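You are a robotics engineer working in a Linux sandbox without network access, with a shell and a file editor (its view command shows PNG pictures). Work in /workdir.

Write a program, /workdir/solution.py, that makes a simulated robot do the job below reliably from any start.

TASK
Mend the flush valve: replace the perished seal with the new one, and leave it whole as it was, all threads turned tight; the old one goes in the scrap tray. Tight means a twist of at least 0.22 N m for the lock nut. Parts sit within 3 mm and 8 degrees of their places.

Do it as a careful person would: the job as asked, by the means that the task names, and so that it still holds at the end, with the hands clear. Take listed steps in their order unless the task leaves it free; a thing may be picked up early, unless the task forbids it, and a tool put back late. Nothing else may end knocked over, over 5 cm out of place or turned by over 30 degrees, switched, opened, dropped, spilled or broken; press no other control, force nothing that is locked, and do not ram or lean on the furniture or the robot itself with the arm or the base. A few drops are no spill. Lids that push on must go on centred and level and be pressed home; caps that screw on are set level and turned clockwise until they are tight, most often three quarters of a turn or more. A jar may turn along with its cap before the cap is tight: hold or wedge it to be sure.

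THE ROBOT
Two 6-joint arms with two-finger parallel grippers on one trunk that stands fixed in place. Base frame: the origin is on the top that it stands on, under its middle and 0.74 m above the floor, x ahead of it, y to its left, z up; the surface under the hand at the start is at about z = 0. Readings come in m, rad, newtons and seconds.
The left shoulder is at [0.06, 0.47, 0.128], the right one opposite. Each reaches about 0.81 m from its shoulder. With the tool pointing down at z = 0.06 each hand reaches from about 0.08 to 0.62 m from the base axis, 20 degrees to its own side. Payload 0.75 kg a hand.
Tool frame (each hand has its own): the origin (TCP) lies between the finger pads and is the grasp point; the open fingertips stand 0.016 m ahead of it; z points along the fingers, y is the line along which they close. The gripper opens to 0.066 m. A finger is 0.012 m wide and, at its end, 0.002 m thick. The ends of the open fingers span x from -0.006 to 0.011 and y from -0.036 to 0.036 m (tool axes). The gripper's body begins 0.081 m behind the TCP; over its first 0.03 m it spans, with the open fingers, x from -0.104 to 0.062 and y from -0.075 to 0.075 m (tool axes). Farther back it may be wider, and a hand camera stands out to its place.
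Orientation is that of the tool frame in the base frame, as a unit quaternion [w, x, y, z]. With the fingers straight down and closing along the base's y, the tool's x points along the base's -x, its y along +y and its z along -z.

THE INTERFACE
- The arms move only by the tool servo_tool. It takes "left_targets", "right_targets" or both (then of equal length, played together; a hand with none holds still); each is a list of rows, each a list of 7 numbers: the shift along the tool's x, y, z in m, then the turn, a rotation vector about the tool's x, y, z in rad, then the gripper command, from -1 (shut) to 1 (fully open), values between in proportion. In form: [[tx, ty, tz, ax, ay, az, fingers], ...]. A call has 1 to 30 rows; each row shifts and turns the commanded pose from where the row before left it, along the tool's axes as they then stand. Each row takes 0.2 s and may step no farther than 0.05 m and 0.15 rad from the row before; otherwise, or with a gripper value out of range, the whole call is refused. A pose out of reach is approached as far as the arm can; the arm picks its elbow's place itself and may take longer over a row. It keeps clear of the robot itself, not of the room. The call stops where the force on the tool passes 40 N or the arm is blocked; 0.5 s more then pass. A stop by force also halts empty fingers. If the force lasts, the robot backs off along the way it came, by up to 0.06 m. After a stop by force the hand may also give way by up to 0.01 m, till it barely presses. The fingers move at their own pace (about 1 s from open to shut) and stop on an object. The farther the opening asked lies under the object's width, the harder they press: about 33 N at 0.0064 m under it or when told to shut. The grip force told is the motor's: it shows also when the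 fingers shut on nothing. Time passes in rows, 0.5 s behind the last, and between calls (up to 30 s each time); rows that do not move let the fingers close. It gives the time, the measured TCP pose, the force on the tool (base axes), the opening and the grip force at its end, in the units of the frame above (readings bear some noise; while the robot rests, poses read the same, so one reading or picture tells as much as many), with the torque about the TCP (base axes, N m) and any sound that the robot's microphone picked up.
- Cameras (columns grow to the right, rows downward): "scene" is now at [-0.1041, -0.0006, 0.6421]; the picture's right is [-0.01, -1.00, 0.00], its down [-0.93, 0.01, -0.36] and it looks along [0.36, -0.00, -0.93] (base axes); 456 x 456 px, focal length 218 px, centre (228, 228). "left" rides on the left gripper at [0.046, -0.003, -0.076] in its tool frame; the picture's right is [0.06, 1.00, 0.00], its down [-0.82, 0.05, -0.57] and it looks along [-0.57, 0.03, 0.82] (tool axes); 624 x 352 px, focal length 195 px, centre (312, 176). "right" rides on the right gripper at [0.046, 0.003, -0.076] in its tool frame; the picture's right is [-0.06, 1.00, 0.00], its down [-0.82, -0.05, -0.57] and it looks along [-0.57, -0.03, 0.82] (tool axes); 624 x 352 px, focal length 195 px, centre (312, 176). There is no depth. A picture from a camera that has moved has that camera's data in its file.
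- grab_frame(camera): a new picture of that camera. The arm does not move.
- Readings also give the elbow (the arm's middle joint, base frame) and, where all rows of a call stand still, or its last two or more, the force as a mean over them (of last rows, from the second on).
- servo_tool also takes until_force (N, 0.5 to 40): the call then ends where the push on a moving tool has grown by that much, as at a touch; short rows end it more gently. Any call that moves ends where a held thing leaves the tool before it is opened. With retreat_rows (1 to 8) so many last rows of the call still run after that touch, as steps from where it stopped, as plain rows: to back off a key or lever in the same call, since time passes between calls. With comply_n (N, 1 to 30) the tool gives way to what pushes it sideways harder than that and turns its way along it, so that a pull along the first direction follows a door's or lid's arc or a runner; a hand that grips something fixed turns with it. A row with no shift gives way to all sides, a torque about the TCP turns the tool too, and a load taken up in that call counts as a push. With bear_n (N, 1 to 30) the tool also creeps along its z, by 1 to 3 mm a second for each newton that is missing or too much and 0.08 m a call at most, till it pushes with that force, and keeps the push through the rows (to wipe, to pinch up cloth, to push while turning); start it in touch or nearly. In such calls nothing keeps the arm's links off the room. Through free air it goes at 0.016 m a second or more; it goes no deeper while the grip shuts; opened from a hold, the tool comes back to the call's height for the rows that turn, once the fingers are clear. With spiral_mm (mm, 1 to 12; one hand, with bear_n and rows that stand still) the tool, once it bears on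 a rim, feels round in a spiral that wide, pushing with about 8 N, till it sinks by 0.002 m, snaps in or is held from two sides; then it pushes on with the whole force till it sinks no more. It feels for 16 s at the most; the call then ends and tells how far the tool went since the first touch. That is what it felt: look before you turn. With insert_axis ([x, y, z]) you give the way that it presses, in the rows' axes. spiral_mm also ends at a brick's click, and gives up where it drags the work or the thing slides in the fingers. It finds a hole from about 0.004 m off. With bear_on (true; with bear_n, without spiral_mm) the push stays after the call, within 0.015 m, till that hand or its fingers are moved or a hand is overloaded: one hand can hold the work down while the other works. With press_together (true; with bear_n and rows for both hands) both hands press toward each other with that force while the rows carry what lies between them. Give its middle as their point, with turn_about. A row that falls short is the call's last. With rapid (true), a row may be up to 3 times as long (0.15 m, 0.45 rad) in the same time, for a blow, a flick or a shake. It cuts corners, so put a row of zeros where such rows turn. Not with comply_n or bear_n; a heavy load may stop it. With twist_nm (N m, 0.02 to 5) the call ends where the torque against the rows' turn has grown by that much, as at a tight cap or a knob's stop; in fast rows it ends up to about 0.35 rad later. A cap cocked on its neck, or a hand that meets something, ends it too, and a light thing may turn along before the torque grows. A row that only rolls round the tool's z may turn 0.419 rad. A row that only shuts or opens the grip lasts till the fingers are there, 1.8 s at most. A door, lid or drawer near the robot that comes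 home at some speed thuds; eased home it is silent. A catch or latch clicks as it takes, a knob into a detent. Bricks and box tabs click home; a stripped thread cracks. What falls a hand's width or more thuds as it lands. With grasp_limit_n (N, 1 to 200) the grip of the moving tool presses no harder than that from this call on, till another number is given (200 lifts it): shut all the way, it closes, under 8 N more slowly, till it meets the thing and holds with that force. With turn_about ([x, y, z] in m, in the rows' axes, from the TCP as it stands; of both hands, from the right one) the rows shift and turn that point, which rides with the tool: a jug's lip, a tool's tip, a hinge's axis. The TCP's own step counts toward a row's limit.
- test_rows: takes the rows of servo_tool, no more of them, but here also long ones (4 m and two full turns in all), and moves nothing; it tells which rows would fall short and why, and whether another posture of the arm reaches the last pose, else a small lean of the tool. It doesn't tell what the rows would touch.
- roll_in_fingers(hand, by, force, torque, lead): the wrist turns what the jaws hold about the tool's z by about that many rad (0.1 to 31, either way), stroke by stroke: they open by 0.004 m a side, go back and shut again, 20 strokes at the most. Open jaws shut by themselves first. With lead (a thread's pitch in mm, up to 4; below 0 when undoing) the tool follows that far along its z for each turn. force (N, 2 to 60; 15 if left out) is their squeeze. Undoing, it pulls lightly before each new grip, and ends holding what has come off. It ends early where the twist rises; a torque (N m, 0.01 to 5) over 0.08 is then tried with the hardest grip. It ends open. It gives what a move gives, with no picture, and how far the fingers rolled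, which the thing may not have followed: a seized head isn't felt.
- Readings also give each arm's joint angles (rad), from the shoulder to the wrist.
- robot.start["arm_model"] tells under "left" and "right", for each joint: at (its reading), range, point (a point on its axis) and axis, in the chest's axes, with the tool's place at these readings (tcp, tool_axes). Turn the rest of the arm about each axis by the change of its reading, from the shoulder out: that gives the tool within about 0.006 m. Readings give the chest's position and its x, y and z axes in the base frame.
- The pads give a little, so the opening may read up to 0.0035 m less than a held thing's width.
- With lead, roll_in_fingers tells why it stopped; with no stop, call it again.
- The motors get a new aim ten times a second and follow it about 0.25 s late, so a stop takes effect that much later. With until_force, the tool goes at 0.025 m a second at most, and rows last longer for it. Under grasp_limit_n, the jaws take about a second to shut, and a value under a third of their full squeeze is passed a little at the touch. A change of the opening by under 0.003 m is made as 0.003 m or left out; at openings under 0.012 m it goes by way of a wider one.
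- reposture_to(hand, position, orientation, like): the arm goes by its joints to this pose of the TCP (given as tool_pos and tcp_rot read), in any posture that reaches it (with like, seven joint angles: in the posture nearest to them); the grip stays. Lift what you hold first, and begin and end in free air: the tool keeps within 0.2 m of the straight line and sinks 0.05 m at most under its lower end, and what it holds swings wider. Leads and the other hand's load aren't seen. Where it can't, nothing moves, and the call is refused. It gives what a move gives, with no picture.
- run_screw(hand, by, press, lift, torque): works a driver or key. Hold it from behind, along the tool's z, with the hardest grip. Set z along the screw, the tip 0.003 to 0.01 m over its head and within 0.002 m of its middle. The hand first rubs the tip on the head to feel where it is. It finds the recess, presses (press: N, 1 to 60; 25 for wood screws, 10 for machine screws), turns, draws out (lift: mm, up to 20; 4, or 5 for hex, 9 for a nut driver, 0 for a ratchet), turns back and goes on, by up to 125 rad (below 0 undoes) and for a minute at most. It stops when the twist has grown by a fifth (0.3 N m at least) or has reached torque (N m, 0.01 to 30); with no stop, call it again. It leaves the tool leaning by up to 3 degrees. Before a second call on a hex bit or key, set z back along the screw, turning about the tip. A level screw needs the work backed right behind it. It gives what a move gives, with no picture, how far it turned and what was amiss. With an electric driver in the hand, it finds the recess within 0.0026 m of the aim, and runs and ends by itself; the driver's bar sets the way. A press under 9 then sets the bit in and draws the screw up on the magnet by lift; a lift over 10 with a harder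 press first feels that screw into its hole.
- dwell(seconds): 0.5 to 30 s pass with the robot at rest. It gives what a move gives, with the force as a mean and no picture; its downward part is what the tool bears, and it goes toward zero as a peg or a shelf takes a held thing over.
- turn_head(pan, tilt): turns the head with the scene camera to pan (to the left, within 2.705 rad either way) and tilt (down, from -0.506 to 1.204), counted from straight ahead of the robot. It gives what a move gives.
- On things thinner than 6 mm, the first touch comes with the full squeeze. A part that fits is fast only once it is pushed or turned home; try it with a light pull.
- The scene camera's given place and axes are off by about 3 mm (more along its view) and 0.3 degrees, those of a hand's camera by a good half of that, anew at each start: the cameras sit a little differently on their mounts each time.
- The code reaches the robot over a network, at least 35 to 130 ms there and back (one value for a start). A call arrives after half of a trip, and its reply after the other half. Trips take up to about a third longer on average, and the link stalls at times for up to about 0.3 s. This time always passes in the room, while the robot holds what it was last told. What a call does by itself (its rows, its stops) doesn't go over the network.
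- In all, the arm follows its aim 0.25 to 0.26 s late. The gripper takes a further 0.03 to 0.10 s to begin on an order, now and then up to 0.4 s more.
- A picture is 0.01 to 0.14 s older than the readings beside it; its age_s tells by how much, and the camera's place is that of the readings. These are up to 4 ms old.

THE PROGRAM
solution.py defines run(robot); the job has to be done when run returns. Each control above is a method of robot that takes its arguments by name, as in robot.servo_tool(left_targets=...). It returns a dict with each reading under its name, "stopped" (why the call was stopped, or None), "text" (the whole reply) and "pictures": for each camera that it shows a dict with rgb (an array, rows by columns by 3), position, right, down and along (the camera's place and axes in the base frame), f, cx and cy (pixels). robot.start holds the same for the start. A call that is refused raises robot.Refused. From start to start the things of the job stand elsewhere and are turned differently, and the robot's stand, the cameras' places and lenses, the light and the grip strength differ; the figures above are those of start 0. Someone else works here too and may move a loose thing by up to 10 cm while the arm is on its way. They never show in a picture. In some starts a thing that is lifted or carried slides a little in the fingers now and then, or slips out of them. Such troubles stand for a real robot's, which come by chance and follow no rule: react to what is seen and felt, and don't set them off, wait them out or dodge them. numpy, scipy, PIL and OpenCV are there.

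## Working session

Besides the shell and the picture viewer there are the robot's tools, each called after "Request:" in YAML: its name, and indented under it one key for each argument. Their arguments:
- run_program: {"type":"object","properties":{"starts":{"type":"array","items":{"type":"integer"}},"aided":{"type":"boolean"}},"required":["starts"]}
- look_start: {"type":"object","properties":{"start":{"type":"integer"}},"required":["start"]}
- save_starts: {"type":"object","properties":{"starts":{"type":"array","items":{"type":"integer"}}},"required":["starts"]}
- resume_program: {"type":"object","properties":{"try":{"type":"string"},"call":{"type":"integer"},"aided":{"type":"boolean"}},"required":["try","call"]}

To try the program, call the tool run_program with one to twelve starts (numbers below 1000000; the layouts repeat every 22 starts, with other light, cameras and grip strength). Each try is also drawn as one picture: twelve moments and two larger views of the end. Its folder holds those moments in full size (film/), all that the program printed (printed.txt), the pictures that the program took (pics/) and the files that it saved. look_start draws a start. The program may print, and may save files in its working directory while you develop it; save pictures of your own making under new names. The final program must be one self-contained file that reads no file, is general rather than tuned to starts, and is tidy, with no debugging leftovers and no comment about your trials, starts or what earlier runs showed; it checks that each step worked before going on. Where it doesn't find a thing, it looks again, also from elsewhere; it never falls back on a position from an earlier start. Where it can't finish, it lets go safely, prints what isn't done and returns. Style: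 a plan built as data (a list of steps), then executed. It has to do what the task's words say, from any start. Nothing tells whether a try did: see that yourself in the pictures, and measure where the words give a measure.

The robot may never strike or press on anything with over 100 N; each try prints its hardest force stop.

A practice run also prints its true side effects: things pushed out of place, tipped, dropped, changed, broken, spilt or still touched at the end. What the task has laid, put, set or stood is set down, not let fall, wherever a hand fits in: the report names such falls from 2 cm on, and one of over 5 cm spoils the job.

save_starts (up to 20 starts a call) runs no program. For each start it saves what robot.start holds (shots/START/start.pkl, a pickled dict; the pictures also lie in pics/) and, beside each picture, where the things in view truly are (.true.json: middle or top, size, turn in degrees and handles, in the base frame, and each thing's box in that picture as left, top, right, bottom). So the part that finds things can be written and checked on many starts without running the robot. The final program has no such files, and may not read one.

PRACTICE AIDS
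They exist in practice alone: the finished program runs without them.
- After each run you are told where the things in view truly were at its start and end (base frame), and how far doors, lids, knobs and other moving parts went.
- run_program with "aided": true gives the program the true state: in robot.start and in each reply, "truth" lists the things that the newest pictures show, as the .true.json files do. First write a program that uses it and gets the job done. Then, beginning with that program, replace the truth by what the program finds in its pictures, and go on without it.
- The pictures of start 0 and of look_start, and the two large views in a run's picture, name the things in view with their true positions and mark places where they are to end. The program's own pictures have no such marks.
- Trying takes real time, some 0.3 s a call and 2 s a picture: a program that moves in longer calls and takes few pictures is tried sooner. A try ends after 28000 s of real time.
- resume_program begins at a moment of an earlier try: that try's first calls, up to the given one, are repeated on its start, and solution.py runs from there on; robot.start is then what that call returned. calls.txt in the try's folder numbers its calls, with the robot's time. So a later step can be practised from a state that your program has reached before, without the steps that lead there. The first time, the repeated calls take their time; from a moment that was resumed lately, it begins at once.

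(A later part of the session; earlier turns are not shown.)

```bash
cd /workdir; cat src/h_job.py src/z_dev.py
```

```text
# ---------------------------------------------------------------- the job

SLANT = 42 * DEG       # the tilt at which the hand's body passes the rod while the fingers carry a seal along it
SWING = 2.9            # how far the hand rolls to either side
PECKS = [np.zeros(3)] + [r * toward(2 * np.pi * k * 0.382) for r, count in ((0.0011, 6), (0.0022, 9)) for k in range(count)]


class Job:
    def __init__(self, robot):
        self.robot = robot
        belief = Belief()
        self.bench = Bench(belief)
        self.right, self.left = Arm(robot, 'right', belief), Arm(robot, 'left', belief)

    # ---- getting about

    def travel(self, arm, goal):
        """Takes the hand to a pose on a low way that clears everything, leaving and arriving vertically."""
        start, last = arm.tool(), arm.chain.posture(goal)
        if norm(flat(goal.p - start.p)) < 0.012 and norm(goal.minus(start)[3:]) < 0.1:
            arm.move(goal)
            return
        posts = self.bench.posts() + [TABLE]
        count = int(max(norm(flat(goal.p - start.p)) / 0.025, norm(last - arm.q) / 0.15)) + 1
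        way, q = [], arm.q
        for share in np.linspace(0, 1, count + 1):
            place = flat(start.p + share * (goal.p - start.p)) + min(start.p[2], goal.p[2]) * UP
            pose = Pose(place, arm.chain.forward(arm.q + share * (last - arm.q))[0].R)
            q = arm.chain.inverse(pose, q)
            while clearance(arm.balls(q, arm.width), posts) < 0.016:
                pose = pose + 0.006 * UP
                q = arm.chain.inverse(pose, q)
            way.append(pose)
        floor = np.array([pose.p[2] for pose in way])
        floor[[0, -1]] = np.maximum(floor[[0, -1]], (start.p[2], goal.p[2]))
        apart = abs(np.arange(count + 1)[:, None] - np.arange(count + 1))
        heights = (floor - 0.04 * np.maximum(apart - 1, 0)).max(1)
        way = [Pose(flat(pose.p) + z * UP, pose.R) for pose, z in zip(way, heights)]
        way[0], way[-1] = Pose(way[0].p, start.R), Pose(way[-1].p, goal.R)
        if arm.move(*way, goal, pace=0.03 if arm.held else 0.04):
            raise Trouble('the %s hand met something on its way' % arm.hand)

    def withdraw(self, arm):
        place = arm.chain.points[0] * (1, 0.9, 0) + (0.24, 0, 0.32)
        if norm(arm.tool().p - place) > 0.12:
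            self.travel(arm, Pose(place, hand_axes(arm.chain.radial(place))))

    def rise(self, arm, height):
        tool = arm.tool()
        arm.move(Pose(flat(tool.p) + max(height, tool.p[2]) * UP, tool.R))

    def stance(self, arm, pose_for, heading, without, turns=np.arange(-180, 180, 15)):
        """The heading near this one at which the arm has most room for a pose, and that room."""
        posts, best = self.bench.posts(without) + [MAST], (-np.inf, None, None)
        for extra in sorted(np.array(turns) * DEG, key=abs):
            if 0.03 - 0.006 * abs(extra) <= best[0]:
                break
            pose = pose_for(heading + extra)
            try:
                q = arm.chain.posture(pose)
                arm.chain.posture(pose + 0.06 * UP)
            except Trouble:
                continue
            room = clearance(arm.balls(q, OPEN), posts)
            best = max(best, (min(room, 0.03) - 0.006 * abs(extra), heading + extra, room), key=lambda entry: entry[0])
        if best[1] is None:
            raise Trouble('the %s hand cannot get there' % arm.hand)
        return best[1:]

    # ---- finding

    def scene(self):
        picture = self.robot.grab_frame(camera='scene')['pictures']['scene']
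        return View(picture, camera_pose(picture))

    def seek(self, name):
        """Searches the table from the head, with the arms out of the way, and then from the hands."""
        for arm in (self.right, self.left):
            self.withdraw(arm)
        for pan in (None, -0.5, 0.5):
            if pan is not None:
                self.robot.turn_head(pan=pan, tilt=1.15)
            if self.bench.search(self.scene(), name):
                return
        for arm, places in ((self.right, [(0.3, -0.35), (0.15, -0.27), (0.28, -0.1)]), (self.left, [(0.28, 0.2)])):
            for x, y in places:
                self.travel(arm, Pose((x, y, 0.26), hand_axes(arm.chain.radial(np.array([x, y, 0])), 0.3)))
                if self.bench.search(arm.look(), name):
                    if arm is self.left:
                        self.withdraw(arm)
                    return
            self.withdraw(arm)
        raise Trouble('the %s was not found' % name)

    def approach(self, arm, name, pose_for):
        """Takes the hand to a pose near a thing and sees it from there, wherever it has got to."""
        for _ in range(7):
            if name not in self.bench.anchors:
                self.seek(name)
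            self.travel(arm, pose_for())
            view = arm.look()
            if self.bench.sight(arm, view, name):
                if norm(pose_for().p - arm.tool().p) < 0.012:
                    return view
            elif not self.bench.search(view, name):
                self.seek(name)
        raise Trouble('the %s could not be made out' % name)

    def check(self, arm, name):
        view = arm.look()
        if not self.bench.sight(arm, view, name):
            raise Trouble('the %s is not where it was' % name)
        return view

    # ---- picking and putting

    def grasp(self, name, heading, tilt):
        """The tool's pose for taking a part where it lies."""
        foot, axes, part = self.bench.pose(name).p, hand_axes(heading, tilt), PARTS[name]
        if tilt:
            return Pose(foot + part.height / 2 * UP - axes @ (0.003, 0, 0.008), axes)
        return Pose(foot + part.grip * UP - axes[:, 0] * (0.005 if part.height < 0.01 else 0), axes)

    def reach_for(self, arm, name, tilt=0.0):
        """Brings the open fingers round a part."""
        on_rod = name in self.bench.built
        thing = 'stand' if on_rod else name
        heading = None

        def hover():
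            nonlocal heading
            radial = arm.chain.radial(self.bench.pose(name).p)
            heading = self.stance(arm, lambda h: self.grasp(name, h, tilt), radial - (np.pi / 2 if tilt else 0), [thing])[0]
            grasp = self.grasp(name, heading, tilt)
            return grasp + max(0.045, (ROD_TOP + 0.042 - grasp.p[2]) * on_rod) * UP

        arm.opening = min(PARTS[name].width + 0.03, OPEN)
        self.approach(arm, thing, hover)
        for height in (0.15, 0.08, 0.02) if on_rod and tilt else (0.025,):
            arm.move(self.grasp(name, heading, tilt) + height * UP, pace=0.02)
            self.check(arm, thing)
        if arm.move(self.grasp(name, heading, tilt), pace=0.012):
            raise Trouble('the fingers met something beside the %s' % name)
        if self.grasp(name, heading, tilt).p[2] < 0.016:
            arm.press(0.0015)
        else:
            self.check(arm, thing)
            arm.settle(self.grasp(name, heading, tilt), within=0.0008)

    def pick(self, arm, name, tilt=0.0):
        """Takes a part and lifts it clear of what it sat on."""
        if arm.held != name:
            self.reach_for(arm, name, tilt)
            arm.take(name, self.bench.pose(name))
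        on_rod, start = name in self.bench.built, self.bench.pose(name).p
        self.bench.forget(name)
        if not on_rod:
            if start[2] > 0.015:
                self.bench.fixtures.append((*start[:2], 0.03, 0.036))
            arm.move(arm.tool() + 0.03 * UP, pace=0.01)
            return
        self.bench.belief.loosen('stand', SETTLED * 0.2)
        stages = [0.075, 0.11, 0.15] if tilt else [start[2] + 0.02]
        for height in stages + [ROD_TOP + 0.012]:
            arm.move(self.over_rod(arm, height), pace=0.006 if tilt else 0.01)
            if arm.load().p[2] < height - 0.005:
                raise Trouble('the %s sticks on the rod' % name)
            if tilt:
                self.bench.sight(arm, arm.look(), 'stand')

    def over_rod(self, arm, height, aside=0.0):
        """The tool's pose, turned as it is, that has the held part's foot on the rod's axis."""
        return arm.tool() + (self.bench.pose('stand').carry(height * UP) + aside - arm.load().p)

    def carrying(self, arm, foot, heading, tilt):
        """The tool's pose that has the held part upright with its foot here."""
        axes, grip = hand_axes(heading, tilt), arm.grip()
        axes = turn(np.cross(axes @ grip.R[:, 2], UP)) @ axes
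        return Pose(foot - axes @ grip.p, axes)

    def put(self, arm, foot, heading, tilt=0.0):
        """Stands the held part on a level surface and sees that it stays there."""
        name = arm.held
        self.travel(arm, self.carrying(arm, foot, heading, tilt) + 0.02 * UP)
        arm.look()
        goal = self.carrying(arm, foot, heading, tilt)
        lowest = goal.carry(both_fingers(FINGERTIP, arm.width) * MM)[:, 2].min()
        goal = goal + max(foot[2] - lowest, 0) * UP
        arm.move(goal + 0.004 * UP, pace=0.01)
        arm.move(goal + -0.0015 * UP, pace=0.003, touching=True)
        load = arm.load()
        self.bench.lay(name, upright(flat(load.p) + foot[2] * UP, load.yaw()), spread(0.003, 0.0003, 0.003, 0))
        arm.let_go()
        arm.move(arm.tool() + 0.035 * UP, pace=0.015)
        self.check(arm, name)

    def put_aside(self, arm, spots, tilt=0.0):
        for spot in spots:
            try:
                heading, room = self.stance(arm, lambda h: self.carrying(arm, spot, h, tilt),
                                            arm.chain.radial(spot) - (np.pi / 2 if tilt else 0), ())
            except Trouble:
                continue
            if room > 0.015:
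                return self.put(arm, spot, heading, tilt)
        raise Trouble('there is no room for the %s' % arm.held)

    # ---- working along the rod

    def thread_on(self, arm, tilt=0.0):
        """Slides the held part down the rod as far as it goes, feeling for the way in where it catches."""
        name, part = arm.held, PARTS[arm.held]
        heading = None

        def above(aside=0.0):
            nonlocal heading
            foot = self.bench.pose('stand').carry((ROD_TOP + 0.012) * UP)
            heading = self.heading_at_rod(arm, tilt)
            return self.carrying(arm, foot + aside * toward(heading), heading, tilt)

        self.approach(arm, 'stand', lambda: above(0.06 if name == 'cage' else 0.045))
        arm.move(above(), pace=0.02)
        for gate in part.gates:
            offset = np.r_[self.bench.play.get('tube', (0, 0)), 0] if name in ('cage', 'float') else np.zeros(3)
            arm.move(self.over_rod(arm, gate + 0.004, offset), pace=0.01)
            arm.settle(self.over_rod(arm, gate + 0.004, offset), arm.grip().p)
            for peck in PECKS:
                arm.move(self.over_rod(arm, gate + 0.003, offset + peck), self.over_rod(arm, gate - 0.006, offset + peck),
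                         pace=0.004, touching=True)
                if arm.load().p[2] < gate - 0.0032:
                    break
            else:
                raise Trouble('the %s does not go on' % name)
        if name != 'nut':
            for height in np.linspace(arm.load().p[2], part.seat - 0.002, int((arm.load().p[2] - part.seat) / 0.035) + 2)[1:]:
                arm.move(self.over_rod(arm, height), pace=0.0045, touching=True, until_force=15)
                if arm.load().p[2] > max(height + 0.004, part.seat + 0.0025):
                    raise Trouble('the %s sticks on the rod' % name)
        self.bench.belief.loosen('stand', SETTLED * 0.2)

    def heading_at_rod(self, arm, tilt):
        """The heading for putting the held part on, which for a vertical hand turns it as it was on the stand."""
        stand = self.bench.pose('stand')
        radial = arm.chain.radial(stand.p)
        if tilt:
            foot = stand.carry(PARTS[arm.held].seat * UP)
            return self.stance(arm, lambda h: self.carrying(arm, foot, h, tilt), radial - np.pi / 2, ['stand'])[0]
        askew = stand.yaw() - (Pose(R=hand_axes(radial)) @ arm.grip()).yaw()
        return radial + wrap(6 * askew) / 6

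    def grip_nut(self, roll):
        """Rolls the open hand to this angle, centres it on the nut and shuts it."""
        arm, bench = self.right, self.bench
        arm.roll(roll - arm.roll_angle())
        if not bench.gauge(self.check(arm, 'stand'), 'nut'):
            raise Trouble('the nut is not on the rod')
        heading = arm.tool().yaw() + np.pi
        arm.settle(self.grasp('nut', heading, 0.0), (0, 0, 0.011))
        arm.take('nut', bench.pose('nut'))

    def turn_nut(self, angle, **options):
        """Turns the held nut; above zero is down the thread. Returns why it was stopped, if it was."""
        arm = self.right
        before = arm.roll_angle()
        stopped = arm.roll(angle, **options)
        self.bench.built['nut'] -= (arm.roll_angle() - before) / (2 * np.pi) * PITCH
        self.bench.belief.loosen('stand', SETTLED)
        return stopped

    def stand_turned(self, yaw):
        self.check(self.right, 'stand')
        return wrap(self.bench.pose('stand').yaw() - yaw)

    # ---- the steps

    def survey(self, _):
        self.bench.room = elbow_room(self.scene())
        view = self.scene()
        for name in ('stand', 'new seal', 'tray'):
            if not self.bench.search(view, name):
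                self.seek(name)
        self.withdraw(self.left)

    def unscrew(self, name):
        arm, bench = self.right, self.bench
        self.reach_for(arm, name)
        self.grip_nut(SWING)
        for depth in (0.004, 0.008, 0.013):
            yaw = bench.pose('stand').yaw()
            arm.press(depth)
            self.turn_nut(-0.25, pace=0.06)
            turned = self.stand_turned(yaw)
            if turned < 0.12:
                break
            self.turn_nut(0.25, pace=0.06)
        else:
            raise Trouble('the stand turns along with the nut')
        arm.relax()
        for stroke_count in range(14):
            self.turn_nut(-SWING - arm.roll_angle())
            if stroke_count >= 5 and self.comes_free():
                return
            arm.let_go()
            self.grip_nut(SWING)
        raise Trouble('the nut does not come off')

    def comes_free(self):
        arm = self.right
        for _ in range(2):
            height = arm.tool().p[2]
            arm.press(-0.003)
            if arm.tool().p[2] < height + 0.0012 or arm.force[2] < -9.5:
                arm.relax()
                return False
        return True

    def take_off(self, name):
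        arm = self.right
        self.pick(arm, name)
        if abs(arm.roll_angle()) > 1:
            arm.roll(-arm.roll_angle())
        stand, shoulder = self.bench.pose('stand').p, flat(arm.chain.points[0])

        def suits(cells):
            return ((abs(np.linalg.norm(cells - shoulder, axis=2) - 0.31) < 0.11)
                    & (np.linalg.norm(cells - stand, axis=2) > 0.2) & (cells[..., 1] < stand[1] - 0.13))

        self.put_aside(arm, self.bench.free_spots(stand, SHAPES[name].drums[0, 0] + 0.035, suits))

    def pass_over(self, name):
        self.pick(self.right, name, SLANT)
        shoulders = [flat(arm.chain.points[0]) for arm in (self.right, self.left)]

        def suits(cells):
            return np.all([np.linalg.norm(cells - shoulder, axis=2) < 0.555 for shoulder in shoulders], axis=0)

        self.put_aside(self.right, self.bench.free_spots((0.3, 0.0), 0.06, suits), SLANT)

    def scrap(self, name):
        arm, bench = self.left, self.bench
        self.withdraw(self.right)
        self.pick(arm, name)

        def heading():
            tray = bench.pose('tray')
            radial = arm.chain.radial(tray.p)
            return radial + wrap(2 * (tray.yaw() + np.pi / 2 - radial)) / 2

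        self.approach(arm, 'tray', lambda: self.carrying(arm, bench.pose('tray').p + 0.08 * UP, heading(), 0.0))
        self.put(arm, flat(bench.pose('tray').p) + TRAY_FLOOR * UP, heading())
        self.withdraw(arm)

    def fit(self, name):
        arm, bench = self.right, self.bench
        tilt = SLANT if name == 'new seal' else 0.0
        self.pick(arm, name, tilt)
        self.thread_on(arm, tilt)
        bench.built[name] = arm.load().p[2]
        if name == 'nut':
            return
        arm.let_go()
        arm.move(arm.tool() + 0.02 * UP, pace=0.01)
        if not bench.gauge(self.check(arm, 'stand'), name) or abs(bench.built[name] - PARTS[name].seat) > 0.0025:
            raise Trouble('the %s is not home' % name)
        bench.built[name] = PARTS[name].seat
        self.rise(arm, ROD_TOP + 0.045)

    def screw_on(self, name):
        arm, bench = self.right, self.bench
        for _ in range(16):
            arm.press(0.0025)
            swing = SWING - arm.roll_angle()
            free = min((bench.built[name] - PARTS[name].seat - 0.0008) / PITCH * 2 * np.pi, swing)
            stopped = free > 0.4 and self.turn_nut(free, twist_nm=0.2)
            if not stopped and SWING - arm.roll_angle() > 0.1:
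                stopped = self.turn_nut(SWING - arm.roll_angle(), pace=0.1, twist_nm=0.15)
            if stopped and bench.built[name] < PARTS[name].seat + 0.0015:
                return
            arm.let_go()
            self.grip_nut(-SWING)
        raise Trouble('the nut does not run down the thread')

    def tighten(self, name):
        arm = self.right
        arm.let_go()
        self.grip_nut(0.0)
        yaw = self.bench.pose('stand').yaw()
        arm.press(0.005)
        for _ in range(20):
            self.turn_nut(0.015)
            if arm.torque[2] > 0.5:
                break
        self.stand_turned(yaw)
        arm.relax()
        arm.let_go()

    def clear(self, _):
        self.rise(self.right, ROD_TOP + 0.045)
        self.check(self.right, 'stand')
        self.withdraw(self.right)

    def recover(self):
        for arm in (self.right, self.left):
            if not arm.held:
                arm.set_opening(OPEN)


PLAN = [
    (Job.survey, 'table'),
    (Job.unscrew, 'nut'),
    *[(Job.take_off, name) for name in ('nut', 'head', 'float', 'cage', 'tube')],
    (Job.pass_over, 'old seal'),
    (Job.scrap, 'old seal'),
    *[(Job.fit, name) for name in ('new seal', 'tube', 'cage', 'float', 'head', 'nut')],
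    (Job.screw_on, 'nut'),
    (Job.tighten, 'nut'),
    (Job.clear, 'hands'),
]


def run(robot):
    job = Job(robot)
    for action, name in PLAN:
        try:
            action(job, name)
        except Trouble as trouble:
            print('Not done:', action.__name__, name, '-', trouble)
            return


# ================================================================ development harness (not part of the final program)
import pickle, time, base64, zlib, traceback
np.set_printoptions(precision=1, suppress=True, linewidth=250)
TN = {'nut': 'lock nut', 'head': 'valve head', 'float': 'half-flush float', 'cage': 'valve cage', 'tube': 'lift tube', 'old seal': 'perished seal', 'new seal': 'new seal', 'stand': 'flush valve stand', 'tray': 'scrap tray'}
class Recorder:
    def __init__(s, robot, first=0):
        s.robot, s.start, s.n, s.log, s.last, s.truth = robot, robot.start, first, [], robot.start, {}
        s.Refused = robot.Refused
    def __getattr__(s, name):
        f = getattr(s.robot, name)
        def call(**kw):
            s.n += 1; r = f(**kw); s.last = r
            s.log.append((name, kw, {k: ({c: {a: b for a, b in p.items() if a != 'rgb'} for c, p in v.items()} if k == 'pictures' else v) for k, v in r.items()}))
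            if name == 'grab_frame' and r.get('truth'): s.truth = {t['name']: t for t in r['truth'] if 'centre' in t}
            if r.get('stopped'): say('STOPPED', r['stopped'])
            for l in r.get('text', '').split('\n'):
                if 'sound' in l or 'hear' in l or 'microphone' in l: say('SOUND', l)
            return r
        return call
REC = None; SNAPS = {}
def say(*a): print('[%d %.0fs]' % (REC.n, REC.last.get('time_s', -1)), *a, flush=True)
def truth(name):
    t = REC.truth.get(TN[name])
    return '' if t is None else 'T(%d %d %d y%d t%d)' % (*(np.array(t['centre'][:2]) * 1e3).round(), round(t['foot_top_z'][0] * 1e3), t['yaw'], t['tilt'])
LASTFIT = []
_fit = Fit.__init__
def _f(s, *a):
    _fit(s, *a); LASTFIT.append(s); del LASTFIT[:-4]
Fit.__init__ = _f
def fs(): f = LASTFIT[-1]; return 'ov%.2f sh%.2f su%.0f n%d' % (f.overall, f.sharpness, f.surprise, f.debug[0].count if hasattr(f, 'debug') else 0)
def ps(p): return '%s y%.0f t%.1f' % (p.p * 1e3, p.yaw() / DEG, p.lean() / DEG)
def hook(cls, name, after, before=None):
    f = getattr(cls, name)
    def g(s, *a, **k):
        b = before(s, *a, **k) if before else None
        r = f(s, *a, **k); after(s, r, b, *a, **k); return r
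    setattr(cls, name, g)
hook(Bench, 'sight', lambda s, r, b, arm, view, name: say('  sight', name, r, fs(), 'moved', (s.pose(name).p - arm.tool().p - b) * 1e3, ps(s.pose(name)), truth(name)), lambda s, arm, view, name: s.pose(name).p - arm.tool().p)
hook(Bench, 'gauge', lambda s, r, b, view, name: say('  gauge', name, r, fs(), 'z %.1f -> %.1f' % (b * 1e3, s.built[name] * 1e3), truth(name)), lambda s, view, name: s.built[name])
hook(Bench, 'search', lambda s, r, b, view, name: say('  search', name, r, ps(s.pose(name)) if r else '', truth(name)))
hook(Arm, 'measure_load', lambda s, r, b, view: say('  load', s.held, fs(), 'grip', s.grip().p * 1e3, s.grip().R[:2, 2] / DEG, ps(s.load()), truth(s.held)))
hook(Arm, 'settle', lambda s, r, b, goal, tip=(0, 0, 0), within=0: say('  settle', REC.n - b[0], 'calls', b[1], '->', (s.tool().carry(np.array(tip)) - goal.carry(np.array(tip))) * 1e3, 'lean', s.tool().minus(goal)[3:] * 1e3), lambda s, goal, tip=(0, 0, 0), within=0: (REC.n, (s.tool().carry(np.array(tip)) - goal.carry(np.array(tip))) * 1e3))
hook(Arm, 'take', lambda s, r, b, name, pose: say('  take', name, 'w', s.width, 'gf', s.squeeze, 'F', s.force, 'T', s.torque * 100))
hook(Arm, 'move', lambda s, r, b, *poses, **k: say('  move%s' % ('*' if k.get('touching') else ''), poses[-1].p * 1e3, 'miss', (s.tool().p - poses[-1].p) * 1e3, 'F', s.force, 'foot %.1f' % (s.load().p[2] * 1e3) if s.held else ''))
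hook(Arm, 'roll', lambda s, r, b, angle, **k: say('  roll %.3f' % angle, k, 'got %.3f' % (s.roll_angle() - b), 'F', s.force, 'T', s.torque * 100, 'w', s.width) if s.held else None, lambda s, *a, **k: s.roll_angle())
hook(Arm, 'find_mount', lambda s, r, b: say('mount', s.hand, fs(), s.camera_seat.p * 1e3))
def freeze(o):
    if isinstance(o, (Pose, Belief, Bench, Arm, Chain, Job)): return ('OBJ', type(o).__name__, {k: freeze(v) for k, v in o.__dict__.items() if k not in ('robot',) and not (k == 'belief' and not isinstance(o, Bench))})
    if isinstance(o, dict): return {k: freeze(v) for k, v in o.items()}
    if isinstance(o, np.ndarray) and o.size > 20000: return o.astype(np.float16)
    return o
def thaw(o):
    if isinstance(o, tuple) and len(o) == 3 and isinstance(o[0], str) and o[0] == 'OBJ':
        x = object.__new__(globals()[o[1]]); x.__dict__.update({k: thaw(v) for k, v in o[2].items()}); return x
    if isinstance(o, dict): return {k: thaw(v) for k, v in o.items()}
    if isinstance(o, np.ndarray) and o.dtype == np.float16: return o.astype(np.float32)
    return o
def dump():
    if not globals().get('OFFLINE'): pickle.dump(dict(log=REC.log, snaps=SNAPS, start=REC.start), open('rec.pkl', 'wb'))
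def logged(index, action):
    def g(job, name):
        SNAPS.setdefault(index, (REC.n, zlib.compress(pickle.dumps(freeze(job))))); dump()
        say('STEP', index, action.__name__, name, 'real %.0f' % (time.time() - T0), 'offsets', job.bench.belief['right', 'offset'] * 1e3, 'flex', job.bench.belief['right', 'flex'] * 1e3, 'mount', job.bench.belief['right', 'mount'] * 1e3)
        try: return action(job, name)
        except Trouble as t: say('TROUBLE', t); raise
    g.__name__ = action.__name__
    return g
_run, _Job = run, Job
def run(robot):
    global REC, T0, Job
    T0 = time.time(); resume = globals().get('RESUME'); first = 0
    REC = Recorder(robot, resume[1] if resume else 0)
    full = list(PLAN)
    if resume:
        first = resume[0]; job = thaw(pickle.loads(zlib.decompress(base64.b64decode(resume[2])))); job.robot = REC
        for a in (job.right, job.left): a.robot, a.belief = REC, job.bench.belief
        Job = lambda r: job
    PLAN[:] = [(logged(i, a), n) for i, (a, n) in enumerate(full)][first:globals().get('LAST', 99)]
    try: _run(REC)
    except Exception: traceback.print_exc(); print(traceback.format_exc())
    finally:
        PLAN[:] = full; Job = _Job; say('END real %.0f' % (time.time() - T0)); dump()
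```

```bash
cd /workdir; cat dev/mock.py dev/build.py dev/h.py dev/mont.py; nproc; free -g; ls runs/011_start0 runs/011_start0/film; cat runs/011_start0/printed.txt | head -60
```

```text
"""A rough stand-in for the robot, for shaking out the program's logic."""
import sys, pickle, json, glob, subprocess, os
opts = dict(a.split('=') for a in sys.argv[2:])
out = '/tmp/mock_sol_%d.py' % os.getpid()
subprocess.run(['python3', '/workdir/dev/build.py', 'out=' + out]); OFFLINE = True
exec(compile(open(out).read(), out, 'exec'))
RGB = {'nut': (60, 58, 55), 'head': (72, 150, 80), 'float': (86, 138, 190), 'cage': (250, 249, 240), 'tube': (226, 217, 195), 'old seal': (86, 77, 63), 'new seal': (235, 105, 85), 'stand': (140, 142, 145)}
class Mock:
    class Refused(Exception): pass
    def __init__(s, n, slips=(), moves=()):
        s.rng = np.random.default_rng(n); st = pickle.load(open('/workdir/shots/%d/start.pkl' % n, 'rb')); s.st = st; s.t = 0
        T = {}
        for f in glob.glob('/workdir/shots/%d/pics/*.true.json' % n):
            for t in json.load(open(f))['things']: T[t['name']] = t
        c = lambda k: flat(T[k].get('centre', T[k].get('top')))
        s.V = c('lock nut'); s.P = {k: upright(s.V + PARTS[k].seat * UP) for k in PARTS}; s.P['stand'] = upright(s.V)
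        s.P['new seal'] = upright(c('new seal') + PEG_SHOULDER * UP); s.peg = c('new seal'); s.P['tray'] = upright(c('scrap tray'), T['scrap tray']['yaw'] * DEG)
        s.thread = 0.0; s.A = {}; s.slips, s.moves, s.carries = dict(slips), dict(moves), 0; s.hard = 0
        for h in ('left', 'right'):
            ch = Chain(st, h); q = np.array(st[h + '_joint angles'])[JOINTS]; tool = ch.forward(q)[0]
            rd = Pose(st[h + '_tool_pos'], Rotation.from_quat(np.roll(st[h + '_tcp_rot'], -1)).as_matrix())
            s.A[h] = dict(ch=ch, q=q, aim=q.copy(), cmd=tool.nudged(np.r_[0, 0, .002, 0, .012, 0]), w=.066, held=None, off=s.rng.normal(0, [.008, .005, .005, .03, .012, .04]), mount=rd.inverse() @ camera_pose(st['pictures'][h]), F=np.zeros(3), T=np.zeros(3), ask=.066)
        s.start = dict(st, pictures={c: s.picture(c) for c in ('left', 'right', 'scene')})
    def tool(s, h, q=None): a = s.A[h]; return a['ch'].forward((a['q'] if q is None else q) + a['off'])[0]
    def support(s, k, p):
        """height at which part k with foot p comes to rest"""
        d = norm(flat(p - s.P['stand'].p)); gate = PARTS[k].gates[0]
        if d < 0.02 and p[2] > PARTS[k].seat - .01:
            if p[2] > gate - 0.0015 and d > {'nut': .0013, 'cage': .0008, 'float': .0008}.get(k, .0025): return gate
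            return PARTS[k].seat + (s.thread if k == 'nut' else 0)
        if norm(flat(p - s.peg)) < .01: return PEG_SHOULDER
        return TRAY_FLOOR if norm(flat(p - s.P['tray'].p)) < .04 else 0.0
    def drop(s, h, far=0):
        a = s.A[h]; k = a['held']; a['held'] = None; p = s.P[k].p
        if norm(flat(p - s.P['stand'].p)) < .004 and p[2] < ROD_TOP: p = flat(s.P['stand'].p) + p[2] * UP
        elif far: p = p + far * toward(s.rng.uniform(-1.5, 1.5))
        z = s.support(k, p)
        if p[2] - z > .012: print('MOCK: %s fell %.0f mm' % (k, (p[2] - z) * 1e3))
        s.P[k] = upright(flat(p) + z * UP, s.P[k].yaw())
    def step(s, h, row, twist):
        a = s.A[h]; ch = a['ch']; a['cmd'] = a['cmd'] @ Pose(row[:3], turn(row[3:6])); s.t += .2
        aim = ch.inverse(a['cmd'], a['aim']); a['aim'] = aim
        if (aim < ch.range[:, 0]).any() or (aim > ch.range[:, 1]).any(): raise RuntimeError('joint limit %s' % aim)
        aim = aim + s.rng.normal(0, .0013, 6); q = np.clip(a['q'], aim - DEAD_BAND, aim + DEAD_BAND); a['F'] = np.array([0, 0, -3.]); a['T'] = np.zeros(3); why = None
        k = a['held']
        if k:
            new = s.tool(h, q) @ a['grip']; old = s.P[k]; lo = s.support(k, flat(new.p) + old.p[2] * UP); hi = 9
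            if k == 'nut' and norm(flat(old.p - s.P['stand'].p)) < .005 and old.p[2] < PARTS[k].seat + .0088:
                s.thread -= (q[5] - a['q'][5]) / 2 / np.pi * PITCH
                if s.thread < 0:
                    back = -s.thread / PITCH * 2 * np.pi; s.thread = 0; q[5] -= back; a['T'][2] = 20 * back
                    if twist and a['T'][2] > twist: why = 'twist'
                s.thread = min(s.thread, .008); lo = PARTS[k].seat + s.thread
                if s.thread < .0078: hi = lo + .0003
                new = s.tool(h, q) @ a['grip']
            dz = np.clip(new.p[2], lo, hi) - new.p[2]
            if dz: q = ch.inverse(ch.forward(q)[0] + dz * UP, q); a['F'] = np.array([0, 0, dz * 2000 + 4 * np.sign(dz)]); s.hard = max(s.hard, abs(dz * 2000))
            s.P[k] = s.tool(h, q) @ a['grip']; a['path'] += norm(s.P[k].p - old.p)
        a['q'] = q; ask = a['ask'] = .033 * (row[6] + 1); tool = s.tool(h)
        if k and ask > PARTS[k].width: s.drop(h)
        elif k and a['path'] > a['slip']: s.drop(h, .04); a['w'] = ask; return 'the held thing left the tool'
        elif not k and ask < a['w'] - .001:
            for k in PARTS:
                g = tool.inverse() @ s.P[k]; top = tool.inverse().carry(s.P[k].carry(PARTS[k].height * UP))
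                if ask < PARTS[k].width < a['w'] and norm(top[:2]) < .008 and -.02 < top[2] < .0145:
                    if abs(top[1]) > .003 or abs(top[0] - (.004 if 'seal' in k else 0)) > .003: print('MOCK: off-centre grasp', k, top * 1e3)
                    g.p[1] -= top[1] * .7; a.update(held=k, grip=g, path=0, slip=s.slips.get(k, [9])[0]); s.slips[k] = s.slips.get(k, [9])[1:] or [9]; break
        a['w'] = PARTS[a['held']].width - .002 if a['held'] else ask
        for k, (d, count) in list(s.moves.items()):
            if k not in (s.A['left']['held'], s.A['right']['held']) and (k not in PARTS or s.P[k].p[2] < .03) and not a['held'] and norm(tool.p - s.P[k].p) < d and s.t > count or k == 'tray' and norm(tool.p - s.P[k].p) < d:
                shift = np.array([.06, .05 if k in ('new seal', 'tray') else -.03, 0]); print('MOCK: moved', k); del s.moves[k]
                for j in [j for j in s.P if norm(flat(s.P[j].p - s.P[k].p)) < .01]: s.P[j] = s.P[j] + shift
                if k == 'new seal': s.peg = s.peg + shift
        return why
    def reply(s, why=None):
        r = dict(stopped=why, text=why or '', time_s=s.t, pictures={})
        for h, a in s.A.items():
            r.update({h + '_joint angles': np.insert(a['q'].round(3), 2, 0), h + '_contact_force': a['F'], h + '_ft_torque': a['T'], h + '_grip_width': a['w'], h + '_grip_force': 33 if a['held'] else 0})
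        return r
    def servo_tool(s, left_targets=None, right_targets=None, twist_nm=None, until_force=None):
        h, rows = ('left', left_targets) if left_targets else ('right', right_targets); why = None
        assert 1 <= len(rows) <= 30
        for r in rows:
            if norm(r[:3]) > .05 or norm(r[3:6]) > (.419 if not any(r[:5]) else .15): raise s.Refused('row too long %s' % r)
        for r in rows:
            why = s.step(h, r, twist_nm)
            if not why and s.A[h]['F'][2] > (until_force or 40) + 4: why = 'force'
            if why: a = s.A[h]; a['cmd'] = a['ch'].forward(a['q'])[0]; a['aim'] = a['q'].copy(); break
        s.t += .6
        return s.reply(why)
    def turn_head(s, pan, tilt): return s.reply()
    def grab_frame(s, camera):
        r = s.reply(); r['pictures'][camera] = s.picture(camera)
        r['truth'] = [dict(name=TN[k], centre=p.p, foot_top_z=[p.p[2]], yaw=p.yaw() / DEG, tilt=p.lean() / DEG) for k, p in s.P.items()]
        return r
    def picture(s, c):
        p = dict(s.st['pictures'][c]); cam = camera_pose(p) if c == 'scene' else s.tool(c) @ s.A[c]['mount']; H, W = p['rgb'].shape[:2]; K = 2
        im = np.full((H * K, W * K, 3), (200, 188, 180), np.uint8)
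        def poly(P, col):
            P = (np.array(P) - cam.p) @ cam.R
            if (P[:, 2] < .01).any():
                a, b = P[P[:, 2] >= .01], P[P[:, 2] < .01]
                if not len(a): return
                P = np.vstack([a] + [a + (x - a) * ((a[:, 2:] - .01) / (a[:, 2:] - x[2])) for x in b[::max(1, len(b) // 6)]])
            uv = np.clip(((P[:, :2] / P[:, 2:] * p['f'] + [p['cx'], p['cy']]) * K - .5) * 16, -4e5, 4e5)
            cv2.fillConvexPoly(im, cv2.convexHull(uv.round().astype(np.int32)), tuple(float(x) for x in col), cv2.LINE_4, 4)
        ring = lambda r, z: np.c_[(r - .00015) * np.cos(np.arange(48) / 48 * 2 * np.pi), (r - .00015) * np.sin(np.arange(48) / 48 * 2 * np.pi), np.full(48, z)]
        box = lambda x, y, z: np.array([(a * x, b * y, z) for a in (-1, 1) for b in (-1, 1)])
        poly(box(.4, .7, 0) + [s.V[0] - .03, -.05, 0], (148, 170, 142))
        for y in (-.47, .47): poly(ring(.11, .01) + [.06, y, 0], (50, 48, 46))
        poly(ring(.045, .02), (120, 120, 125)); poly(ring(.06, .01) + s.V + [.195, -.42, 0], (170, 195, 225)); poly(ring(.03, .005) + s.peg, (170, 120, 70))
        poly(s.P['tray'].carry(box(.065, .05, .0275)), (250, 225, 110)); poly(s.P['stand'].carry(box(.0601, .0744, .0132)), (85, 100, 125))
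        for x, y, r, z in SHAPES['stand'].studs: poly(s.P['stand'].carry(ring(r, z) + [x, y, 0]), (240, 240, 240))
        items = []
        for k in RGB:
            for i, (r, lo, hi) in enumerate(SHAPES[k].drums):
                cuts = np.linspace(lo, hi, int((hi - lo) / .004) + 2) if hi - lo > .05 else (lo, hi)
                for a, b in zip(cuts[:-1], cuts[1:]): items.append((s.P[k].p[2] + b, k, r, a, b, b == hi and i == len(SHAPES[k].drums) - 1))
        for z, k, r, lo, hi, last in sorted(items):
            P = s.P[k]; col = np.array(RGB[k]); poly(P.carry(np.vstack([ring(r, lo), ring(r, hi)])), col * .8)
            if last or r > .02: poly(P.carry(ring(r, hi)), col)
            if last: poly(P.carry(ring(*SHAPES[k].rims[0])), col * (.3 if k != 'stand' else 1.7))
        if c != 'scene':
            for f in np.split(both_fingers(FINGER_HULL, s.A[c]['w']) * MM, 2): poly(s.tool(c).carry(f), (28, 27, 25))
        im = cv2.resize(im, (W, H), interpolation=cv2.INTER_AREA).astype(np.float32) + s.rng.normal(0, 1.2, (H, W, 3))
        p['rgb'] = im.clip(0, 255).astype(np.uint8)
        if 'pics' in opts: cv2.imwrite('/tmp/mock/%04d_%s.png' % (REC.n if REC else 0, c), p['rgb'][..., ::-1])
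        return p
_fm = Arm.find_mount
def fm(s):
    _fm(s); s.camera_seat = M.A[s.hand]['mount'].nudged(np.r_[M.rng.normal(0, .0003, 3), M.rng.normal(0, .002, 3)]); s.belief.reset((s.hand, 'mount'), spread(.0004, .0007, .002, .002))
Arm.find_mount = fm
for n in sys.argv[1].split(','):
    M = Mock(int(n), eval(opts.get('slips', '{}')), eval(opts.get('moves', '{}'))); run(M)
    print('RESULT', n, 'hard %.0f' % M.hard, 't %.0f' % M.t, *['%s %s' % (k, (p.p - M.P['tray' if k == 'old seal' else 'stand'].p - PARTS[k].seat * UP * (k != 'old seal')) * 1e3) for k, p in M.P.items() if k in PARTS])
os.remove(out)
"""build.py [final] [last=N] [resume=RUN:STEP] [out=FILE]"""
import sys, glob, pickle, base64
o = dict(a.split('=') if '=' in a else (a, 1) for a in sys.argv[1:])
s = ''.join(open(f).read() for f in sorted(glob.glob('/workdir/src/[a-y]*.py')))
if 'final' in o: s = ''.join(l for l in s.splitlines(True) if 'self.debug' not in l)
else:
    s += open('/workdir/src/z_dev.py').read()
    if 'last' in o: s += '\nLAST = %s\n' % o['last']
    if 'resume' in o:
        run, step = o['resume'].split(':'); n, b = pickle.load(open('/workdir/runs/%s/rec.pkl' % run, 'rb'))['snaps'][int(step)]
        s += '\nRESUME = (%s, %d, %r)\n' % (step, n, base64.b64encode(b)); print('resume at call', n)
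    if 'extra' in o: s += open(o['extra']).read()
open(o.get('out', '/workdir/solution.py'), 'w').write(s)
# offline helpers
import pickle, glob, json, sys, os, time
for f in ('a_head', 'b_shapes', 'b_sizes', 'c_fit'): exec(open('/workdir/src/%s.py' % f).read())
np.set_printoptions(precision=2, suppress=True, linewidth=220)
def tile(ims, cols, path):
    h, w = max(i.shape[0] for i in ims), max(i.shape[1] for i in ims)
    W = np.zeros((h * ((len(ims) + cols - 1) // cols), w * cols, 3), np.uint8)
    for k, i in enumerate(ims): W[(k // cols) * h:(k // cols) * h + i.shape[0], (k % cols) * w:(k % cols) * w + i.shape[1]] = i
    cv2.imwrite(path, W[..., ::-1])
def draw(view, fits, sc=3, crop=None, text=''):
    im = cv2.resize(view.rgb, None, fx=sc, fy=sc, interpolation=cv2.INTER_CUBIC)
    m = cv2.resize(view.covered, None, fx=sc, fy=sc, interpolation=cv2.INTER_NEAREST)
    im[cv2.morphologyEx(m, cv2.MORPH_GRADIENT, np.ones((2, 2))) > 0] = (255, 255, 0)
    for ft in fits:
        if not hasattr(ft, 'debug'): continue
        o, miss, st, found, step = ft.debug
        for (u, v), ok in zip(o.uv + o.normal * (o.slope @ step[:6])[:, None], found):
            cv2.circle(im, (int(round((u + .5) * sc - .5)), int(round((v + .5) * sc - .5))), 1, (255, 0, 255) if ok else (255, 0, 0) if 0 else (0, 255, 255), -1)
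    if crop: im = im[crop[1] * sc:crop[3] * sc, crop[0] * sc:crop[2] * sc].copy()
    cv2.putText(im, text, (4, 14), cv2.FONT_HERSHEY_SIMPLEX, .5, (255, 255, 0), 1)
    return im
def load(run):
    L = pickle.load(open('/workdir/runs/%s/log.pkl' % run, 'rb'))['log']
    fs = [f for f in sorted(glob.glob('/workdir/runs/%s/pics/*.png' % run)) if not os.path.basename(f).startswith('000')]
    for e, f in zip(L, fs):
        e['file'] = f
        if 'rgb' not in e['pic']: e['pic']['rgb'] = cv2.imread(f)[..., ::-1].copy()
    return L
TN = {'nut': 'lock nut', 'head': 'valve head', 'float': 'half-flush float', 'cage': 'valve cage', 'tube': 'lift tube', 'old seal': 'perished seal', 'new seal': 'new seal', 'stand': 'flush valve stand', 'peg': 'seal peg', 'tray': 'scrap tray'}
def tr(e, name):
    for t in e['truth']:
        if t['name'] == TN[name] and 'centre' in t: return t
FINGER_HULL = np.array([(9, 0, 16), (8, 3, 15), (-3, 0, 15), (-25, 6, -48), (8, 4, -25), (18, 23, -30), (20, 9, -54), (22, 45, -45), (-25, 45, -60)]) * MM
def cover_fingers(view, tool, w):
    for s in (-1, 1): view.cover(tool.carry((FINGER_HULL + [0, w / 2, 0]) * [1, s, 1]), 2)
import sys
from PIL import Image, ImageDraw
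# usage: mont.py out cols scale [crop l,t,r,b | -] files...
out, cols, sc, crop = sys.argv[1], int(sys.argv[2]), float(sys.argv[3]), sys.argv[4]
ims = []
for f in sys.argv[5:]:
    im = Image.open(f).convert('RGB')
    if crop != '-': im = im.crop(tuple(int(v) for v in crop.split(',')))
    im = im.resize((int(im.width*sc), int(im.height*sc)), Image.BICUBIC)
    ImageDraw.Draw(im).text((3,3), f.replace('runs/','').replace('pics/','')[-40:], fill=(255,255,0))
    ims.append(im)
w = max(i.width for i in ims); h = max(i.height for i in ims)
W = Image.new('RGB', (w*cols, h*((len(ims)+cols-1)//cols)))
for k, im in enumerate(ims): W.paste(im, ((k%cols)*w, (k//cols)*h))
W.save(out)
2
               total        used        free      shared  buff/cache   available
Mem:               3           0           3           0           0           3
Swap:              0           0           0
runs/011_start0:
calls.txt
film
film.png
pics
printed.txt
rec.pkl
solution.py

runs/011_start0/film:
00_0s.png
01_11s.png
02_22s.png
03_33s.png
04_46s.png
05_58s.png
06_76s.png
07_87s.png
08_98s.png
09_110s.png
10_123s.png
11_133s.png
Traceback (most recent call last):
  File "solution.py", line 326, in run
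    b.shot('side'); print(a.p, a.R, b.p, b.R)
    ~~~~~~^^^^^^^^
  File "solution.py", line 273, in shot
    e = dict(tag=tag, pic=r['pictures'][cam], p=s.p, R=s.R, q=s.q, w=s.w, F=s.F, T=s.T, truth=r.get('truth'), Rc=s.Rc, pc=s.pc, dp=s.dp, dR=s.dR, cam=cam, t=s.r['time_s'], hand=s.hand)
                                                                                                                 ^^^^
AttributeError: 'Arm' object has no attribute 'Rc'. Did you mean: 'R'?
```

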